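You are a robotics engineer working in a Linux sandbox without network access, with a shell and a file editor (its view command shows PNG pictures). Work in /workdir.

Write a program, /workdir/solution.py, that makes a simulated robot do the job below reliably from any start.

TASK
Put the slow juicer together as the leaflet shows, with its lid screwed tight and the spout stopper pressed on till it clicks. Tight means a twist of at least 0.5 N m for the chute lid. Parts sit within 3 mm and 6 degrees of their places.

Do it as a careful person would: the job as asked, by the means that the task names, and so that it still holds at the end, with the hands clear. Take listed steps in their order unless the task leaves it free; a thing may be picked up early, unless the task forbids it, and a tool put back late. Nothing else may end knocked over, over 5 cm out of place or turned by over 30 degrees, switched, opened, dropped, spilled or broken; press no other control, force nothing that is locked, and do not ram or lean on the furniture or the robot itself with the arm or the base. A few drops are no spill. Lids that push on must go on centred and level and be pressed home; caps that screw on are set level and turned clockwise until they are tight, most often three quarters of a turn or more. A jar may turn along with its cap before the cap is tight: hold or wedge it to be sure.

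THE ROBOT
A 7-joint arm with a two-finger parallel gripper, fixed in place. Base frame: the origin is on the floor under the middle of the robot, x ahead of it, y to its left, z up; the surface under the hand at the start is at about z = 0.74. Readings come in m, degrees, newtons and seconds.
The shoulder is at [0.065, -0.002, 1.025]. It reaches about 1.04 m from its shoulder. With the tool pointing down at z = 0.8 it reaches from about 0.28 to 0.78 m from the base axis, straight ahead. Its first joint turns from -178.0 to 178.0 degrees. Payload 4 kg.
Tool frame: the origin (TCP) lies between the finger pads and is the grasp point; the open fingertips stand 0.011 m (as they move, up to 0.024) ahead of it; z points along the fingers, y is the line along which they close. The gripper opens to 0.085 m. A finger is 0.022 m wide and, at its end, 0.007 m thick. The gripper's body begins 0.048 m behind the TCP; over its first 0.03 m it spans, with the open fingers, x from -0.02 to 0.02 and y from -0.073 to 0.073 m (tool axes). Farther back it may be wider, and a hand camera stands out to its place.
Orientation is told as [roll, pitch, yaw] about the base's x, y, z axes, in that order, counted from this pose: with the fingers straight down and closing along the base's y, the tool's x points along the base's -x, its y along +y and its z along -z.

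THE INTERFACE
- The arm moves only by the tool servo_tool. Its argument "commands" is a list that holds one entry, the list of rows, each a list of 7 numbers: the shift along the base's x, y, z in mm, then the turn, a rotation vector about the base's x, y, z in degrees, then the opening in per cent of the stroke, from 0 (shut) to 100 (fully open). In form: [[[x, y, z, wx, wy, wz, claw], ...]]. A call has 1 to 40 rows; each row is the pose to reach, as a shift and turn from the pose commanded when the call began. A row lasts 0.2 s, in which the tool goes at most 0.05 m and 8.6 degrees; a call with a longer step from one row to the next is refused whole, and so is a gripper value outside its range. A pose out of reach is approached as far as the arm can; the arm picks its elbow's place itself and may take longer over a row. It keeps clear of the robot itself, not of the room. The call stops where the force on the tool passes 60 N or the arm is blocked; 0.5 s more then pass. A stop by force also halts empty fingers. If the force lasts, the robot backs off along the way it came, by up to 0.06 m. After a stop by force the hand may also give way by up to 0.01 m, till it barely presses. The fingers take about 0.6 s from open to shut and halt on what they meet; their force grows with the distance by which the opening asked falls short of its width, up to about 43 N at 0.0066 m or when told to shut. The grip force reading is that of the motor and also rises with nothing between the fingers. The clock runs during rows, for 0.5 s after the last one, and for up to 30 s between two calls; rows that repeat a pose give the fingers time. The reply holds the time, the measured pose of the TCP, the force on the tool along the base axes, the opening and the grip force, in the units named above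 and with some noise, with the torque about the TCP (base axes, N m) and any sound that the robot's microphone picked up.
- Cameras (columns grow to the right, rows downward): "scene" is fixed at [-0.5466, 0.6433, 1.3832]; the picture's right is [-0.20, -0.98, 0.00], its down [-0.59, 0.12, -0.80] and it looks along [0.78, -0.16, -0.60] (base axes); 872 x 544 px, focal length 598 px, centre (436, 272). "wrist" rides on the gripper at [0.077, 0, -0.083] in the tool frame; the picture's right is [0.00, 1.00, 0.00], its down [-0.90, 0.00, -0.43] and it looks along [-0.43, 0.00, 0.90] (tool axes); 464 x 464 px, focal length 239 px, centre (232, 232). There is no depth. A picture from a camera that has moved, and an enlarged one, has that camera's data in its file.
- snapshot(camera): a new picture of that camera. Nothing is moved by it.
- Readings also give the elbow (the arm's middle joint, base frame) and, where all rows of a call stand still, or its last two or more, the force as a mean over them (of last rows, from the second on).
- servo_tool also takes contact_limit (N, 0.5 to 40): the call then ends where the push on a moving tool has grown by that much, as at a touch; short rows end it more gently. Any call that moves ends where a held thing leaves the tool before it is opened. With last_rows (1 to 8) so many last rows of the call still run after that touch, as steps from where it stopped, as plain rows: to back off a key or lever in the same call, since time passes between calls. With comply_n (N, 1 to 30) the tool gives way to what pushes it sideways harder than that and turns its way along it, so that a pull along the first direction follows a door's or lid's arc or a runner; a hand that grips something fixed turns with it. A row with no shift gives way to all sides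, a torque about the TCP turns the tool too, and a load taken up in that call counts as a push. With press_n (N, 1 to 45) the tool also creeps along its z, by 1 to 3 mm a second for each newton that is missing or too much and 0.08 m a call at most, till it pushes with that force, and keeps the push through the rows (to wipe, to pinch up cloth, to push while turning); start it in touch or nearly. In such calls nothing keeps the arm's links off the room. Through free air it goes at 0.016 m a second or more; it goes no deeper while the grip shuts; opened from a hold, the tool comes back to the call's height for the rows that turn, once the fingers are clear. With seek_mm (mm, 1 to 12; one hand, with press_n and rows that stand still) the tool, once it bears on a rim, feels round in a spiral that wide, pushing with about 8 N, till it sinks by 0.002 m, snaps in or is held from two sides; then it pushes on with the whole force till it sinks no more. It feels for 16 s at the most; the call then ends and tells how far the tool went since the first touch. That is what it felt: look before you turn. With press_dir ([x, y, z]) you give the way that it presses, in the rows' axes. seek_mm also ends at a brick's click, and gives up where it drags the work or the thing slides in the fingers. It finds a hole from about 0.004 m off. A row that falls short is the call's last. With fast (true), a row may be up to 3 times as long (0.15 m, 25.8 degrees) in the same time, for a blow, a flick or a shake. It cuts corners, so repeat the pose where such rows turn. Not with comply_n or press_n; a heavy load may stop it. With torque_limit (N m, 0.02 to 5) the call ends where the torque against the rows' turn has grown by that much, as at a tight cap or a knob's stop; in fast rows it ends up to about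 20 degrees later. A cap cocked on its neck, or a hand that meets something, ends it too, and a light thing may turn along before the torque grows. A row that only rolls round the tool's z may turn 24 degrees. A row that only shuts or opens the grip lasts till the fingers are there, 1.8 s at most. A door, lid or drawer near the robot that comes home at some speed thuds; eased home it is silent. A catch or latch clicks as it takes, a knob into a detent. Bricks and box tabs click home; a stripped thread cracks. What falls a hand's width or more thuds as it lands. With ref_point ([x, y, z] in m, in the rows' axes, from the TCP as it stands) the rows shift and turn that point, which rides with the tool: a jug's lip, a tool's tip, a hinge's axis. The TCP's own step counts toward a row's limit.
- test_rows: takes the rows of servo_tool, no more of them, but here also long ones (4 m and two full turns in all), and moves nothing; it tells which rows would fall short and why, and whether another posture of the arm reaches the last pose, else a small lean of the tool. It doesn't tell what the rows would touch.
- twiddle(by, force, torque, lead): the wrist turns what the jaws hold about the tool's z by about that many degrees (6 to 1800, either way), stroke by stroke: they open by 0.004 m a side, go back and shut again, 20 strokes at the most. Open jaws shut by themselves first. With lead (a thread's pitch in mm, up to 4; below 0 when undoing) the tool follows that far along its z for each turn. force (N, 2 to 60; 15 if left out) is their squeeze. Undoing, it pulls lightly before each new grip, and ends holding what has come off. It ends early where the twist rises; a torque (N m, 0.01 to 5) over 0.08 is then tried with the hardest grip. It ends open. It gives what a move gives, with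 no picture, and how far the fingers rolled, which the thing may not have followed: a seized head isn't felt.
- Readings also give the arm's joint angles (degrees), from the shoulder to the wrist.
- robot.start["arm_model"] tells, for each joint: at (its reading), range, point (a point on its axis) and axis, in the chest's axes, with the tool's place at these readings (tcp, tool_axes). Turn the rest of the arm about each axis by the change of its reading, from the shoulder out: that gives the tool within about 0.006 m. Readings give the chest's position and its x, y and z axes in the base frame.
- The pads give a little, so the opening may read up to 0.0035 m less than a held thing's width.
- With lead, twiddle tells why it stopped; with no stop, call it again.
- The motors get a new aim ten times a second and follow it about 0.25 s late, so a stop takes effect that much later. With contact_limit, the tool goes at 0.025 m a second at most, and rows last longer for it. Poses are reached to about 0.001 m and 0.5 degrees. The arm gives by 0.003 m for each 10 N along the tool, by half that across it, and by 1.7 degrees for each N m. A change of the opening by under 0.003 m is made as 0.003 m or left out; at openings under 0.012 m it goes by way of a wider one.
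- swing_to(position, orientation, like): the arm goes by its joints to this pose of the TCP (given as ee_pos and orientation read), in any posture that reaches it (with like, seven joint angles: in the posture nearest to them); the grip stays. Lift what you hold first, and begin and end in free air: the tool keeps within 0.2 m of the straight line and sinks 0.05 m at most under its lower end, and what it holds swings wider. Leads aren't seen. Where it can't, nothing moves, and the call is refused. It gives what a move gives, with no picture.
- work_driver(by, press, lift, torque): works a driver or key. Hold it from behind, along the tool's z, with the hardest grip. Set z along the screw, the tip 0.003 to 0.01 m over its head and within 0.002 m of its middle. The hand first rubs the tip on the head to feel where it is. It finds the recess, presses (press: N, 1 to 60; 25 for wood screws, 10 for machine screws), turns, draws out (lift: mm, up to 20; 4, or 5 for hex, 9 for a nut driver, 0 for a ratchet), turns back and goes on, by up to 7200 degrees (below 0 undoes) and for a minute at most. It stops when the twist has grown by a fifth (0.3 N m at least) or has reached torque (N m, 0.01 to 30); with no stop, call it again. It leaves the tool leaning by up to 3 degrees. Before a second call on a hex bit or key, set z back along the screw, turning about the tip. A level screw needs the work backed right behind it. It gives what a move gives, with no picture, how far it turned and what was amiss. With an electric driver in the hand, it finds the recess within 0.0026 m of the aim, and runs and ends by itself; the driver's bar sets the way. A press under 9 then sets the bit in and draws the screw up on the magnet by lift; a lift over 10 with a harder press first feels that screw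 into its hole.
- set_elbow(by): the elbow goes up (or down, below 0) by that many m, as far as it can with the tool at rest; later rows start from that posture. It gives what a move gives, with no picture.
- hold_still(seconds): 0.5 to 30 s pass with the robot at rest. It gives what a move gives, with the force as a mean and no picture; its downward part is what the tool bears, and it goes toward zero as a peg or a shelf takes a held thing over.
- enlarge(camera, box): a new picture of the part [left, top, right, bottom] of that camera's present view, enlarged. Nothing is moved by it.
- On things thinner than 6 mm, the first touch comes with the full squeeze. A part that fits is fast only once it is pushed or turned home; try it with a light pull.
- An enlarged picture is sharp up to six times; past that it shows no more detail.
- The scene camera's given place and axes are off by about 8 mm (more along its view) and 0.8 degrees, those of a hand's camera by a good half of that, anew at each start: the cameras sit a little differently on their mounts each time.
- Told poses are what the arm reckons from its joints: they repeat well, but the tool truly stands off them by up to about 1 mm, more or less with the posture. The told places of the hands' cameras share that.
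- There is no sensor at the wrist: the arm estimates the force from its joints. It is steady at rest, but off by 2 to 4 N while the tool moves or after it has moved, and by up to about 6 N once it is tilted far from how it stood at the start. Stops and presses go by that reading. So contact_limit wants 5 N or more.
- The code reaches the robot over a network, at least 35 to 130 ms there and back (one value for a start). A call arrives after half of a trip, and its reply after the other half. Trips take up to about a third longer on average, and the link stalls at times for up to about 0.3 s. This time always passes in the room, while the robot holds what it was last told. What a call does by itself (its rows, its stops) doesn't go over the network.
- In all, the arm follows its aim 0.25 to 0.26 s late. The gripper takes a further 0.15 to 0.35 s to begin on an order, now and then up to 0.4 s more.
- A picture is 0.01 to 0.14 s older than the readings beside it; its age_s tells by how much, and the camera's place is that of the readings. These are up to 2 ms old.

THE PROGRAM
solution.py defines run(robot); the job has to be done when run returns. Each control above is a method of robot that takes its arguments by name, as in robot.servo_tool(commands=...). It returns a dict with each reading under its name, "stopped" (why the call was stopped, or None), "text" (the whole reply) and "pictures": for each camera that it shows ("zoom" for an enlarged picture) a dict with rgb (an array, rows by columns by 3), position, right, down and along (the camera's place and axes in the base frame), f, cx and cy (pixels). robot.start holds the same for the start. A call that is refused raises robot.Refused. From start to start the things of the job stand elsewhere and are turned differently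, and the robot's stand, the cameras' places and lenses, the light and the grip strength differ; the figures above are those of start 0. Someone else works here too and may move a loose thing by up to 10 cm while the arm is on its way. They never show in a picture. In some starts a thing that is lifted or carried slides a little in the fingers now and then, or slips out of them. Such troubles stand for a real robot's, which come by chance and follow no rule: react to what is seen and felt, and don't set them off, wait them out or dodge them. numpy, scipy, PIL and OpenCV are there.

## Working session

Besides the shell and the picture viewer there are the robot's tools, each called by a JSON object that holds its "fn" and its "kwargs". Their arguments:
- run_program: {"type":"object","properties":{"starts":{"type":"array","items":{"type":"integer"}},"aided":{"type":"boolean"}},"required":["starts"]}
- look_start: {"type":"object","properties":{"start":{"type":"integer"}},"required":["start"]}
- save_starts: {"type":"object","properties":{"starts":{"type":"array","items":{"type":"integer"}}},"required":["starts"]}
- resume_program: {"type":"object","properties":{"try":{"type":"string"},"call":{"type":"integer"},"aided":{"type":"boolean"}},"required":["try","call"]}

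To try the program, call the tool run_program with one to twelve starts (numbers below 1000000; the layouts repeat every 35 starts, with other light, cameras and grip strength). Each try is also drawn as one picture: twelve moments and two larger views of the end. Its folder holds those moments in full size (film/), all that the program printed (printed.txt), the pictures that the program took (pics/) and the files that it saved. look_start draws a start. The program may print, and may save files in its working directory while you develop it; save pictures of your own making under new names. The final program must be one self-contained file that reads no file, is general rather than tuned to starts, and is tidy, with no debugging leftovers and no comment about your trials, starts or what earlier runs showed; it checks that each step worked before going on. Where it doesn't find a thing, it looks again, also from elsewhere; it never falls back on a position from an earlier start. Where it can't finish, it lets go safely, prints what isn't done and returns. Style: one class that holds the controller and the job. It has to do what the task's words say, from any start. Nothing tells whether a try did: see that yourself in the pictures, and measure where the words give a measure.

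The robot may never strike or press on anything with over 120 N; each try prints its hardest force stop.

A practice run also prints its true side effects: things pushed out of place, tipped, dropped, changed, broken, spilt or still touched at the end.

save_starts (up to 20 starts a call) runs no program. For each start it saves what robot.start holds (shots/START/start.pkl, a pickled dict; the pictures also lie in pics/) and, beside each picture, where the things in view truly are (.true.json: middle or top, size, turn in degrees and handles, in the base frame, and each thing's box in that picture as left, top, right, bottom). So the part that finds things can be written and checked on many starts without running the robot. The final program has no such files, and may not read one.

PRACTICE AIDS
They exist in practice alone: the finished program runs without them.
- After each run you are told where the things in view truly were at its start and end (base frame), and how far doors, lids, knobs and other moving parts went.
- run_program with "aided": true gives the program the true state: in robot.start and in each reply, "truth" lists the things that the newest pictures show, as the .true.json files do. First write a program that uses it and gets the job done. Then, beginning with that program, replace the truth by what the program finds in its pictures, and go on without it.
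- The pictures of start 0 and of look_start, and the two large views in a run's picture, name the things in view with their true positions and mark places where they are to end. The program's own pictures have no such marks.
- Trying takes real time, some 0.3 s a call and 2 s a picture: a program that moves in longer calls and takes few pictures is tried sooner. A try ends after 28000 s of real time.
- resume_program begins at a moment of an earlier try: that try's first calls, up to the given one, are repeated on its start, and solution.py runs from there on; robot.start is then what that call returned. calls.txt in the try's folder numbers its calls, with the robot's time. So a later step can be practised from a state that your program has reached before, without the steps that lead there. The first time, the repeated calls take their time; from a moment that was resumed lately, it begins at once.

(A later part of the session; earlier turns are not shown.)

View /workdir/tmp/w.png

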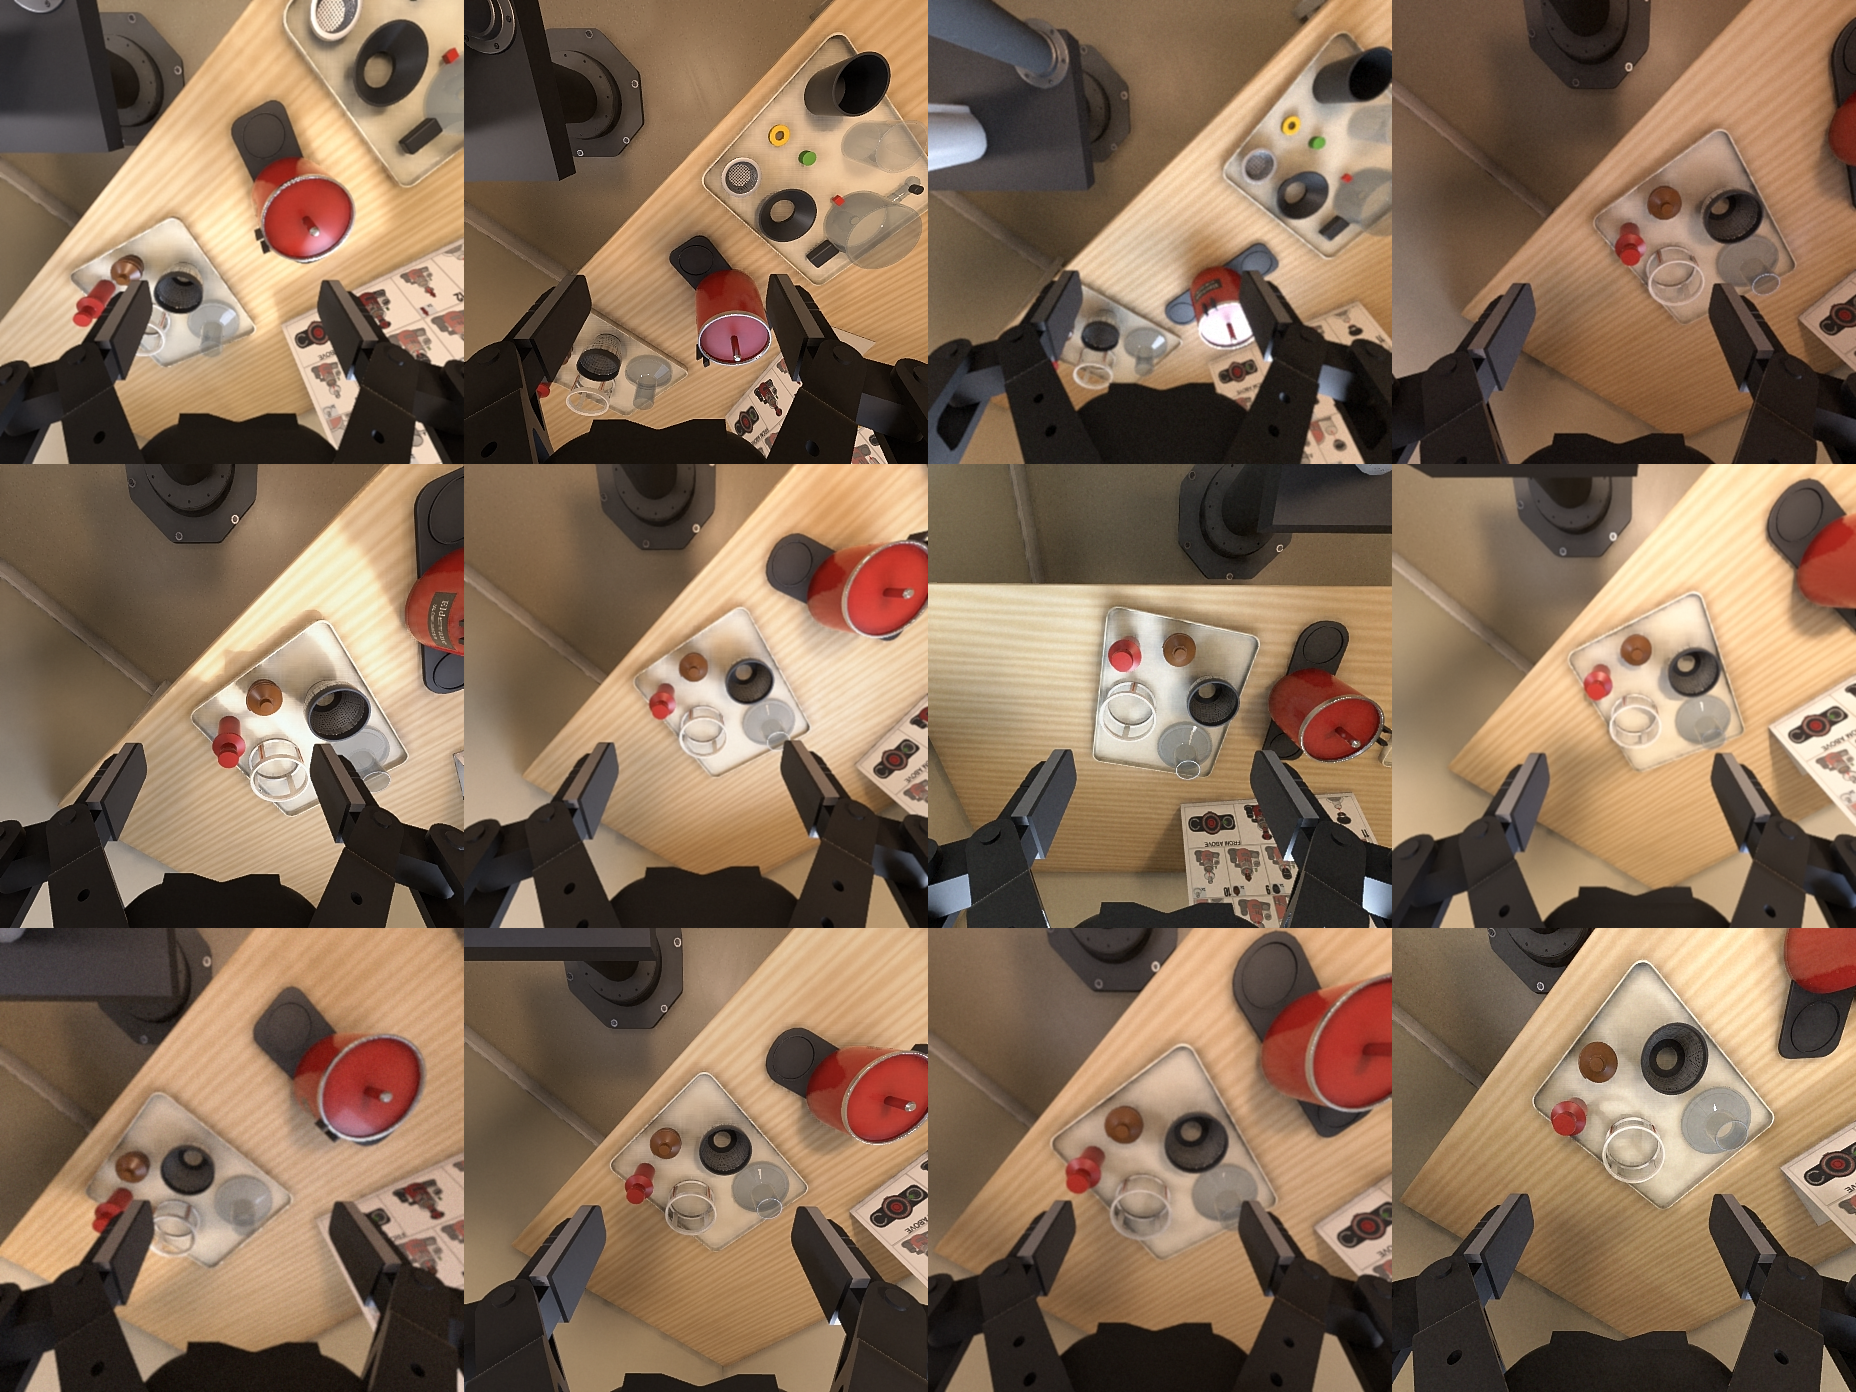

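```bash
cd /workdir && cut -c1-700 runs/003_start15/printed.txt | head -40; ls runs/003_start15/pics | tr '\n' ' '; cat > tmp/mt.py <<'EOF'
import sys,cv2,numpy as np
# montage: out cols scale files...
out,cols,sc=sys.argv[1],int(sys.argv[2]),float(sys.argv[3])
ims=[cv2.imread(f) for f in sys.argv[4:]]
ims=[cv2.resize(i,None,fx=sc,fy=sc,interpolation=cv2.INTER_AREA if sc<1 else cv2.INTER_CUBIC) for i in ims]
h=max(i.shape[0] for i in ims);w=max(i.shape[1] for i in ims)
rows=(len(ims)+cols-1)//cols
M=np.zeros((rows*h,cols*w,3),np.uint8)
for k,i in enumerate(ims):
    cv2.putText(i,sys.argv[4+k].split('/')[-1][:-4],(3,14),0,0.45,(255,255,0),1)
    M[k//cols*h:k//cols*h+i.shape[0],k%cols*w:k%cols*w+i.shape[1]]=i
cv2.imwrite(out,M)
EOF
python tmp/mt.py tmp/a.png 2 1 runs/003_start15/pics/{008,009,010,011,012,013}_zoom.png;python tmp/mt.py tmp/b.png 2 1 runs/003_start15/pics/{014,015,016,017}_zoom.png
```

```text
/workdir/runs/003_start15 ['.link', 'solution.py', 'printed.txt', 'pics'] 3.13.15 (main, Aug  5 2026, 12:25:43) [GCC 15.3.0] ['Refused', 'start']
0.8302040100097656 dict_keys(['stopped', 'text', 'clock', 'ee_pos', 'orientation', 'force', 'ft_torque', 'grip_width', 'grasp_force', 'joint angles', 'elbow', "joints allow a turn about the tool's z of", 'chest position', 'chest axes', 'truth', 'pictures']) dict_keys([])
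clock: 1.6
ee_pos: [0.4586, 0.0354, 1.1143]
orientation: [0.0, -0.1, -39.9]
force: [-0.1, 0.1, 0.0]
ft_torque: [0.0, 0.02, -0.29]
grip_width: 0.0853
grasp_force: 0.1
joint angles: [-42.8, 32.0, -84.7, 79.1, 32.2, 96.5, 103.2]
elbow: [0.212, -0.1562, 1.3851]
joints allow a turn about the tool's z of: [310.0, -90.0]
chest position: [0.0001, 0.0001, 1.0247]
chest axes: [[1.0, 0.0, 0.0], [0.0, 1.0, 0.0], [0.0, 0.0, 1.0]]
[{'name': 'juicer base', 'centre': [0.446, 0.034, 0.817], 'size': [0.3, 0.136, 0.155], 'yaw': 167.0, 'tilt': 0, 'foot_top_z': [0.74, 0.895]}, {'name': 'juice cup', 'centre': [0.436, 0.434, 0.786], 'size': [0.063, 0.063, 0.085], 'yaw': -84.0, 'tilt': 0, 'foot_top_z': [0.744, 0.829]}, {'name': 'pulp cup', 'centre': [0.34, 0.425, 0.786], 'size': [0.063, 0.063, 0.085], 'yaw': -84.0, 'tilt': 0, 'foot_top_z': [0.744, 0.829]}, {'name': 'foam sieve', 'centre': [0.351, 0.262, 0.756], 'size': [0.063, 0.063, 0.024], 'yaw': -84.0, 'tilt': 0, 'foot_top_z': [0.744, 0.768]}, {'name': 'juicer bowl', 'centre': [0.547, 0.367, 0.781], 'size': [0.21, 0.124, 0.075], 'yaw': -84.0, 'tilt': 0, 'foot_top_z': [0.744,
0.5100817680358887 dict_keys(['stopped', 'text', 'taken', 'truth', 'pictures']) taken [{'name': 'juicer base', 'centre': [0.446, 0.034, 0.817], 'size': [0.3, 0.136, 0.155], 'yaw': 167.0, 'tilt': 0, 'foot_top_z': [0.74, 0.895]}, {'name': 'juice cup', 'centre': [0.436, 0.434, 0.786], 'size': [0.063, 0.063, 0.085], 'yaw': -84.0, 'tilt': 0, 'foot_top_z': [0.744, 0.829]}, {'name': 'pulp cup', 'centre': [0.34, 0.425, 0.786], 'size': [0.063, 0.063, 0.085], 'yaw': -84.0, 'tilt': 0, 'foot_top_z': [0.744, 0.829]}, {'name': 'foam sieve', 'centre': [0.351, 0.262, 0.756], 'size': [0.063, 0.063, 0.024], 'yaw': -84.0, 'tilt': 0, 'foot_top_z': [0.744, 0.768]}, {'name': 'juicer bowl', 'centre':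 [0.547, 0.367
dict_keys(['stopped', 'text', '2.32 times; it has an f, cx and cy of its own', 'truth', 'pictures']) {'position': array([0.4012, 0.0832, 1.1931]), 'right': array([ 6.419e-01,  7.668e-01, -5.000e-04]), 'down': array([ 0.6919, -0.579 ,  0.4313]), 'along': array([ 0.3304, -0.2773, -0.9022]), 'f': 554.8, 'cx': 306.2, 'cy': 306.2, 'age_s': 0.047, 'rgb': (464, 464, 3)}
dict_keys(['stopped', 'text', '1.00 times; it has an f, cx and cy of its own', 'truth', 'pictures']) {'position': array([0.4011, 0.0831, 1.1932]), 'right': array([ 6.418e-01,  7.669e-01, -4.000e-04]), 'down': array([ 0.692 , -0.5788,  0.4313]), 'along': array([ 0.3305, -0.2772, -0.9022]), 'f': 239.1, 'cx': 232.0, 'cy': 232.0, 'age_s': 0.04, 'rgb': (464, 464, 3)}
dict_keys(['stopped', 'text', '2.32 times; it has an f, cx and cy of its own', 'truth', 'pictures']) {'position': array([0.4011, 0.0831, 1.1932]), 'right': array([ 6.416e-01,  7.670e-01, -3.000e-04]), 'down': array([ 0.692 , -0.5787,  0.4315]), 'along': array([ 0.3307, -0.2772, -0.9021]), 'f': 554.8, 'cx': 306.2, 'cy': 422.2, 'age_s': 0.044, 'rgb': (464, 464, 3)}
{'stopped': None, 'text': 'every row is in reach', 'every row is in reach': '', 'truth': [{'name': 'juicer base', 'centre': [0.446, 0.034, 0.817], 'size': [0.3, 0.136, 0.155], 'yaw': 167.0, 'tilt': 0, 'foot_top_z': [0.74, 0.895]}, {'name': 'juice cup', 'centre': [0.436, 0.434, 0.786], 'size': [0.063, 0.063, 0.085], 'yaw': -84.0, 'tilt': 0, 'foot_top_z': [0.744, 0.829]}, {'name': 'pulp cup', 'centre': [0.34, 0.425, 0.786], 'size': [0.063, 0.063, 0.085], 'yaw': -84.0, 'tilt': 0, 'foot_top_z': [0.744, 0.829]}, {'name': 'foam sieve', 'centre': [0.351, 0.262, 0.756], 'size': [0.063, 0.063, 0.024], 'yaw': -84.0, 'tilt': 0, 'foot_top_z': [0.744, 0.768]}, {'name': 'juicer bowl', 'centre':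 [0.547, 0.
{'stopped': None, 'text': 'clock: 2.9\nee_pos: [0.4583, 0.0354, 1.1145]\norientation: [0.0, -0.1, -39.9]\nforce: [0.2, -0.5, -0.2]\nmean force: [0.1, -0.48, -0.21]\nft_torque: [0.13, 0.08, -0.24]\ngrip_width: 0.0853\ngrasp_force: 0.1\njoint angles: [-42.8, 32.0, -84.7, 79.1, 32.2, 96.5, 103.2]\nelbow: [0.212, -0.1562, 1.3851]\nchest position: [0.0001, 0.0001, 1.0247]\nchest axes: [[1.0, 0.0, 0.0], [0.0, 1.0, 0.0], [0.0, 0.0, 1.0]]', 'clock': 2.9, 'ee_pos': [0.4583, 0.0354, 1.1145], 'orientation': [0.0, -0.1, -39.9], 'force': [0.2, -0.5, -0.2], 'mean force': [0.1, -0.48, -0.21], 'ft_torque': [0.13, 0.08, -0.24], 'grip_width': 0.0853, 'grasp_force': 0.1, 'joint angles': [-42.8, 32.0, -84.7, 79
{'name': 'juicer base', 'centre': [0.446, 0.034, 0.817], 'size': [0.3, 0.136, 0.155], 'yaw': 167.0, 'tilt': 0, 'foot_top_z': [0.74, 0.895]}
{'name': 'juice cup', 'centre': [0.436, 0.434, 0.786], 'size': [0.063, 0.063, 0.085], 'yaw': -84.0, 'tilt': 0, 'foot_top_z': [0.744, 0.829]}
{'name': 'pulp cup', 'centre': [0.34, 0.425, 0.786], 'size': [0.063, 0.063, 0.085], 'yaw': -84.0, 'tilt': 0, 'foot_top_z': [0.744, 0.829]}
{'name': 'foam sieve', 'centre': [0.351, 0.262, 0.756], 'size': [0.063, 0.063, 0.024], 'yaw': -84.0, 'tilt': 0, 'foot_top_z': [0.744, 0.768]}
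{'name': 'juicer bowl', 'centre': [0.547, 0.367, 0.781], 'size': [0.21, 0.124, 0.075], 'yaw': -84.0, 'tilt': 0, 'foot_top_z': [0.744, 0.819]}
{'name': 'shaft seal', 'centre': [0.342, 0.343, 0.75], 'size': [0.03, 0.03, 0.012], 'yaw': -84.0, 'tilt': 0, 'foot_top_z': [0.744, 0.756]}
{'name': 'wiper cage', 'centre': [0.477, -0.373, 0.773], 'size': [0.102, 0.102, 0.058], 'yaw': -81.0, 'tilt': 0, 'foot_top_z': [0.744, 0.802]}
{'name': 'strainer basket', 'centre': [0.395, -0.245, 0.777], 'size': [0.09, 0.09, 0.066], 'yaw': -81.0, 'tilt': 0, 'foot_top_z': [0.744, 0.81]}
{'name': 'pressing auger', 'centre': [0.335, -0.33, 0.774], 'size': [0.054, 0.054, 0.06], 'yaw': -81.0, 'tilt': 0, 'foot_top_z': [0.744, 0.804]}
{'name': 'feed hopper', 'centre': [0.446, 0.279, 0.764], 'size': [0.094, 0.094, 0.04], 'yaw': -84.0, 'tilt': 0, 'foot_top_z': [0.744, 0.784]}
{'name': 'fruit pusher', 'centre': [0.367, -0.412, 0.792], 'size': [0.052, 0.052, 0.096], 'yaw': -81.0, 'tilt': 0, 'foot_top_z': [0.744, 0.84]}
{'name': 'spout stopper', 'centre': [0.399, 0.357, 0.753], 'size': [0.021, 0.021, 0.018], 'yaw': -84.0, 'tilt': 0, 'foot_top_z': [0.744, 0.762]}
{'name': 'chute lid', 'centre': [0.531, -0.235, 0.784], 'size': [0.119, 0.119, 0.08], 'yaw': -81.0, 'tilt': 0, 'foot_top_z': [0.744, 0.824]}
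{'name': 'juicer leaflet', 'centre': [0.839, -0.003, 0.873], 'size': [0.42, 0.193, 0.265], 'yaw': -97.0, 'tilt': 0, 'foot_top_z': [0.74, 1.005]}
<class 'list'>
000_scene.json 000_scene.png 000_wrist.json 000_wrist.png 002_wrist.json 002_wrist.png 003_zoom.json 003_zoom.png 004_zoom.json 004_zoom.png 005_zoom.json 005_zoom.png 008_zoom.json 008_zoom.png 009_zoom.json 009_zoom.png 010_zoom.json 010_zoom.png 011_zoom.json 011_zoom.png 012_zoom.json 012_zoom.png 013_zoom.json 013_zoom.png 014_zoom.json 014_zoom.png 015_zoom.json 015_zoom.png 016_zoom.json 016_zoom.png 017_zoom.json 017_zoom.png 
```

View /workdir/tmp/a.png

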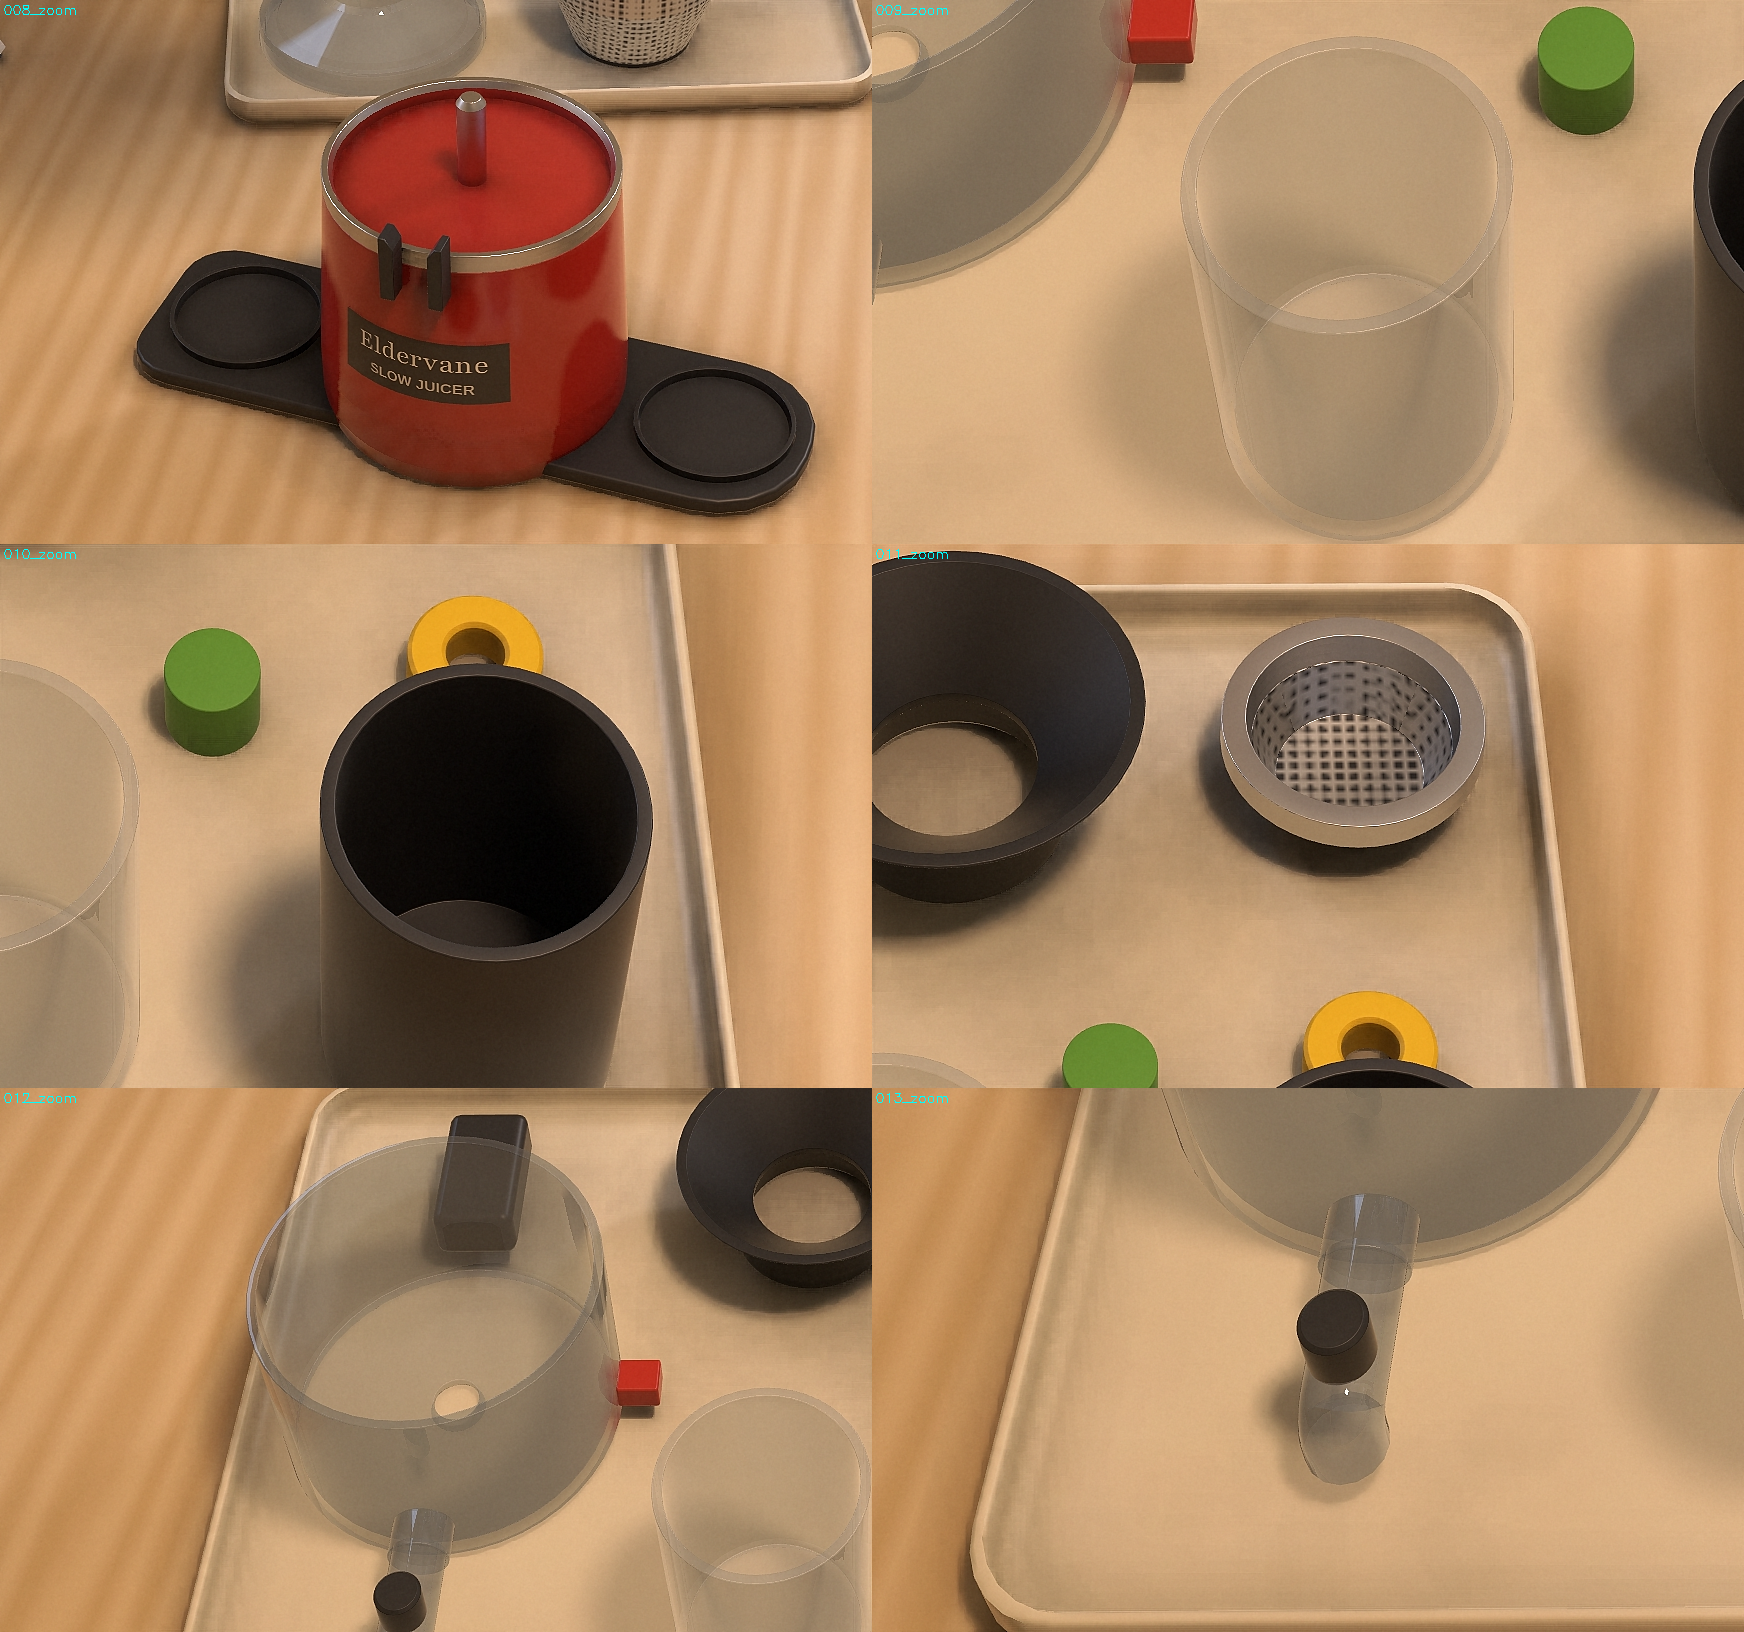

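View /workdir/tmp/b.png

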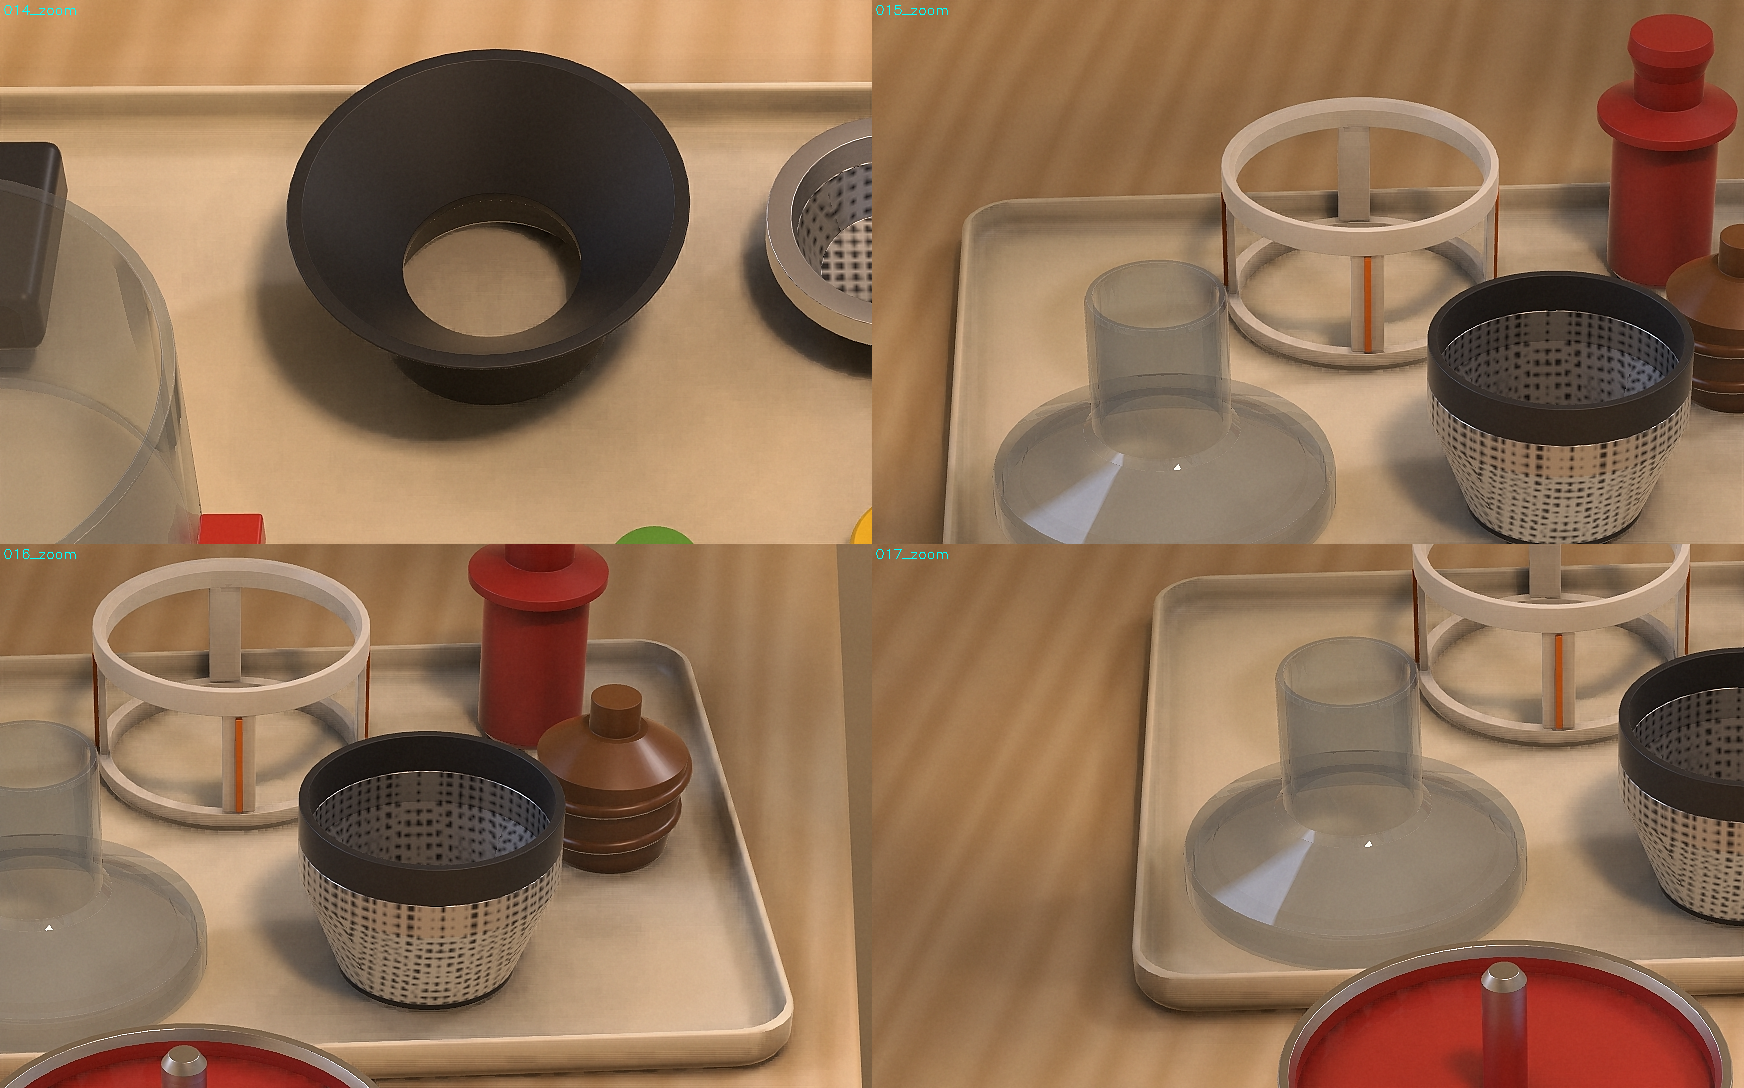

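```bash
cd /workdir && mkdir -p dev && cat > dev/arm0.py <<'EOF'
import numpy as np, pickle
from scipy.spatial.transform import Rotation as Rot
DOWN=np.diag([-1.,1,-1])
np.set_printoptions(precision=4,suppress=True,linewidth=200)
def az(p): return np.degrees(np.arctan2(p[1],p[0]-0.06))
def Rz(a): return Rot.from_euler('z',a,degrees=True).as_matrix()
def Ry(a): return Rot.from_euler('y',a,degrees=True).as_matrix()
CAM=np.array([0.076,0,-0.083])
class Arm:
    def __init__(s,robot):
        s.robot=robot; s.read(robot.start); s.claw=100 if s.width>0.08 else 0; s.shots=[]
        s.truth={}
        s.tr(robot.start)
    def tr(s,r):
        for x in r.get('truth',[]) or []: s.truth[x['name']]=x
    def read(s,r):
        s.last=r; s.p=np.array(r['ee_pos']); s.R=Rot.from_euler('xyz',r['orientation'],degrees=True).as_matrix()@DOWN
        s.width=r['grip_width']; s.F=np.array(r['force'])
        s.yaw=az(s.p)+(r['orientation'][2]-az(s.p))%360
        q=r['joint angles'][6]
        if q>100 and s.yaw-az(s.p)<90: s.yaw+=360
        if q<-100 and s.yaw-az(s.p)>270: s.yaw-=360
        if hasattr(s,'truth'): s.tr(r)
        return r
    def servo(s,rows,**k):
        r=s.read(s.robot.servo_tool(commands=[[[float(v) for v in row] for row in rows]],**k))
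        if r['stopped']: print('STOP',r['stopped'])
        return r
    def move(s,p,yaw=None,tilt=0,claw=None,step=0.04,**k):
        p=np.array(p,float)
        if claw is not None: s.claw=claw
        if yaw is None: yaw=s.yaw
        else: yaw=az(p)+(yaw-az(p))%360
        T0=Rot.from_matrix(Rz(-s.yaw)@s.R@DOWN).as_rotvec(); T1=np.radians([0,tilt,0])
        n=int(max(1,np.ceil(np.linalg.norm(p-s.p)/step),np.ceil((abs(yaw-s.yaw)+np.degrees(np.linalg.norm(T1-T0)))/8)))
        P=[(s.p+(p-s.p)*i/n,Rz(s.yaw+(yaw-s.yaw)*i/n)@Rot.from_rotvec(T0+(T1-T0)*i/n).as_matrix()@DOWN) for i in range(1,n+1)]
        for i in range(0,n,40):
            r=s.servo([[*(q-s.p)*1000,*Rot.from_matrix(R@s.R.T).as_rotvec(degrees=True),s.claw] for q,R in P[i:i+40]],**k)
            if r['stopped']: break
        return r
    def snap(s,tag,c=None,rad=None,camera='wrist'):
        if c is None:
            r=s.robot.snapshot(camera=camera); p=r['pictures'][camera]
        else:
            if camera=='wrist':
                d=s.R.T@(np.array(c)-s.p)-CAM; z=d@[-.43,0,.903]; u=232+239.1*d[1]/z; v=232+239.1*(d@[-.903,0,-.43])/z; w=min(232,max(39,239.1*rad/z))
                u=np.clip(u,w,464-w); v=np.clip(v,w,464-w); h=w
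            else:
                q=s.scene; d=np.array(c)-q['position']; z=d@q['along']; u=q['cx']+q['f']*d@q['right']/z; v=q['cy']+q['f']*d@q['down']/z
                h=min(272,max(45,q['f']*rad/z)); w=h*1.6; u=np.clip(u,w,872-w); v=np.clip(v,h,544-h)
            r=s.robot.enlarge(camera=camera,box=[int(u-w),int(v-h),int(u+w),int(v+h)]); p=r['pictures']['zoom']
        s.tr(r)
        s.shots.append(dict(p,tag=tag,p=s.p,R=s.R,width=s.width,camera=camera,truth=dict(s.truth),q=s.last['joint angles']))
        return p
    def save(s): pickle.dump(s.shots,open('shots.pkl','wb'))
    def log(s,tag):
        r=s.last
        extra={k:v for k,v in r.items() if k not in('text','clock','ee_pos','orientation','force','ft_torque','grip_width','grasp_force','joint angles','elbow','chest position','chest axes','truth','pictures','stopped',"joints allow a turn about the tool's z of",'arm_model')}
        print(tag,r['clock'],r['ee_pos'],r['orientation'],'F',r['force'],'T',r['ft_torque'],'w',r['grip_width'],r['grasp_force'],'q',[round(x) for x in r['joint angles']],extra or '')
EOF
cat > solution.py <<'EOF'
import sys; sys.path.insert(0,'/workdir/dev')
from arm0 import *
def view(a,c,yaw,dist,tilt=0,up=10):
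    R=Rz(yaw)@Ry(tilt)@DOWN
    t=np.radians(25.5-up); d=np.array([-np.sin(t),0,np.cos(t)])
    a.move(np.array(c)-R@(CAM+d*dist),yaw,tilt)
def run(robot):
    a=Arm(robot); T={k:np.array(v['centre']) for k,v in a.truth.items()}
    a.move(a.p+[0,0,0.03],az(a.p)+300)
    c=T['juicer base']
    for psi,dist,tilt in [(300,.33,0),(240,.27,0),(180,.33,0),(120,.27,0),(60,.33,0),(60,.30,-30),(130,.33,-25),(180,.35,15),(230,.33,-25),(300,.3,-30)]:
        view(a,c,az(c)+psi,dist,tilt); a.log('v'); a.snap('full'); a.snap('juicer base',c+[0,0,.04],.075)
    a.move([.45,.0,1.1],270)
    for n,rad in [('feed hopper',.06),('foam sieve',.04),('shaft seal',.025),('spout stopper',.025),('pulp cup',.06),('juice cup',.06),('juicer bowl',.12),(None,0),('chute lid',.075),('strainer basket',.06),('pressing auger',.045),('fruit pusher',.06),('wiper cage',.065)]:
        if n is None:
            a.move([a.p[0],a.p[1],1.05]); a.move([.5,-.25,1.05],180); continue
        c=T[n]
        vs=[(60,.25,-20),(180,.25,0),(300,.27,-25)]
        if a.yaw-az(a.p)>180: vs=vs[::-1]
        for psi,dist,tilt in vs:
            view(a,c,az(c)+psi,dist,tilt); a.log(n); a.snap(n,c,rad)
            if psi==180: a.snap('full')
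    a.move([.45,-.3,1.0],180)
    for cl in (100,75,50,25,10,0):
        a.servo([[0,0,0,0,0,0,cl]]*2); a.log('claw %d'%cl); a.snap('claw')
    a.save()
EOF
```

```text
(no output)
```

{"fn": "run_program", "kwargs": {"starts": [15], "aided": true}}

```text
start 15: the program ran to its end; ended at 172 s after 131 calls; force stops 0; side effects: none; picture: runs/004_start15/film.png
truly, at the start (base frame, m): juicer base middle [0.446, 0.034, 0.817], turned 167.0 degrees; juice cup middle [0.436, 0.434, 0.786], turned -84.0 degrees; pulp cup middle [0.34, 0.425, 0.786], turned -84.0 degrees; foam sieve middle [0.351, 0.262, 0.756], turned -84.0 degrees; juicer bowl middle [0.547, 0.367, 0.781], turned -84.0 degrees; shaft seal middle [0.342, 0.343, 0.75], turned -84.0 degrees; wiper cage middle [0.477, -0.373, 0.773], turned -81.0 degrees; strainer basket middle [0.395, -0.245, 0.777], turned -81.0 degrees; pressing auger middle [0.335, -0.33, 0.774], turned -81.0 degrees; feed hopper middle [0.446, 0.279, 0.764], turned -84.0 degrees; fruit pusher middle [0.367, -0.412, 0.792], turned -81.0 degrees; spout stopper middle [0.399, 0.357, 0.753], turned -84.0 degrees; chute lid middle [0.531, -0.235, 0.784], turned -81.0 degrees; juicer leaflet middle [0.839, -0.003, 0.873], turned -97.0 degrees
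truly, at the end (base frame, m): juicer base middle [0.446, 0.034, 0.817], turned 167.0 degrees; juice cup middle [0.436, 0.434, 0.786], turned -84.0 degrees; pulp cup middle [0.34, 0.425, 0.786], turned -84.0 degrees; foam sieve middle [0.351, 0.262, 0.756], turned -84.0 degrees; juicer bowl middle [0.547, 0.367, 0.781], turned -84.0 degrees; shaft seal middle [0.342, 0.343, 0.75], turned -84.0 degrees; wiper cage middle [0.477, -0.373, 0.773], turned -81.0 degrees; strainer basket middle [0.395, -0.245, 0.777], turned -81.0 degrees; pressing auger middle [0.335, -0.33, 0.774], turned -81.0 degrees; feed hopper middle [0.446, 0.279, 0.764], turned -84.0 degrees; fruit pusher middle [0.367, -0.412, 0.792], turned -81.0 degrees; spout stopper middle [0.399, 0.357, 0.753], turned -84.0 degrees; chute lid middle [0.531, -0.235, 0.784], turned -81.0 degrees; juicer tray middle [0.451, -0.307, 0.748], turned -81.0 degrees
0.0853 0.2 q [-34, 21, -34, 114, 44, 60, 58] 
pressing auger 129.8 [0.3594, -0.2631, 0.9359] [0.1, -24.6, -110.2] F [0.8, 1.0, 0.5] T [-0.15, 0.48, -0.04] w 0.0853 0.1 q [-46, 22, -30, 112, 42, 59, 62] 
pressing auger 134.2 [0.3288, -0.3224, 0.9325] [-0.3, -0.2, 129.8] F [-0.8, 2.1, 0.6] T [-0.3, 0.12, -0.17] w 0.0853 0.0 q [-56, 22, -7, 101, 3, 57, -3] 
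pressing auger 138.5 [0.2903, -0.3385, 0.9251] [0.0, -20.1, 9.6] F [-0.8, 2.1, -0.5] T [-0.35, -0.02, -0.43] w 0.0853 0.0 q [-60, 20, 14, 112, -32, 51, -76] 
fruit pusher 139.7 [0.3223, -0.4173, 0.9435] [0.1, -19.9, 6.9] F [0.0, 2.5, 0.5] T [-0.49, 0.32, -0.27] w 0.0853 0.0 q [-60, 27, 15, 95, -31, 59, -84] 
fruit pusher 143.9 [0.3613, -0.4039, 0.95] [0.0, 0.1, 126.8] F [-0.9, 0.0, 0.1] T [-0.07, -0.03, -0.16] w 0.0853 0.1 q [-57, 31, -6, 83, 4, 66, -3] 
fruit pusher 148.4 [0.3961, -0.3462, 0.9545] [-0.1, -25.2, -113.3] F [0.5, -0.6, 0.4] T [0.03, 0.15, -0.08] w 0.0853 0.0 q [-48, 29, -26, 96, 42, 65, 70] 
wiper cage 149.8 [0.491, -0.3032, 0.9347] [0.0, -24.9, -101.9] F [-0.6, 0.0, -0.4] T [-0.29, 0.13, -0.13] w 0.0853 0.0 q [-39, 36, -29, 89, 46, 66, 71] 
wiper cage 154.4 [0.4702, -0.3669, 0.9306] [0.1, 0.1, 138.1] F [-0.6, 1.5, 0.9] T [-0.19, -0.05, -0.21] w 0.0853 0.1 q [-48, 38, -10, 74, 7, 68, -5] 
wiper cage 158.8 [0.4333, -0.3875, 0.9247] [-0.1, -20.2, 18.0] F [0.0, 1.2, -0.5] T [-0.06, 0.19, -0.32] w 0.0853 0.1 q [-52, 33, 9, 88, -29, 58, -88] 
claw 100 165.0 [0.4506, -0.3, 1.0001] [0.1, 0.2, 179.9] F [0.1, -1.1, -0.2] T [0.08, 0.07, -0.23] w 0.0853 0.1 q [-51, 29, -22, 79, 11, 74, 29] {'mean force': [-0.01, -0.95, -0.28]}
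claw 75 166.4 [0.4506, -0.3, 1.0001] [0.1, 0.2, 179.9] F [0.2, -1.2, -0.2] T [0.09, 0.08, -0.24] w 0.064 0.1 q [-51, 29, -22, 79, 10, 74, 29] {'mean force': [0.15, -1.17, -0.26]}
claw 50 167.8 [0.4506, -0.3, 1.0001] [0.1, 0.2, 179.9] F [0.2, -1.1, -0.2] T [0.08, 0.07, -0.23] w 0.042 0.0 q [-51, 29, -22, 79, 11, 74, 29] {'mean force': [0.14, -1.16, -0.25]}
claw 25 169.2 [0.4506, -0.3, 1.0001] [0.1, 0.2, 179.9] F [0.2, -1.3, -0.2] T [0.1, 0.08, -0.24] w 0.0212 0.0 q [-51, 29, -22, 79, 11, 74, 29] {'mean force': [0.15, -1.17, -0.23]}
claw 10 170.7 [0.4506, -0.3, 1.0001] [0.1, 0.2, 179.9] F [0.1, -1.2, -0.2] T [0.1, 0.08, -0.24] w 0.0084 0.1 q [-51, 29, -22, 79, 11, 74, 29] {'mean force': [0.17, -1.18, -0.22]}
claw 0 172.1 [0.4506, -0.3, 1.0001] [0.1, 0.2, 179.9] F [0.3, -1.3, -0.2] T [0.09, 0.1, -0.23] w 0.0 26.6 q [-51, 29, -22, 79, 10, 74, 29] {'mean force': [0.18, -1.18, -0.23]}
```

```bash
cd /workdir && python tmp/mt.py tmp/a.png 8 0.5 runs/004_start15/pics/*_zoom.png; python tmp/mt.py tmp/b.png 8 0.5 runs/004_start15/pics/*_wrist.png
```

```text
(no output)
```

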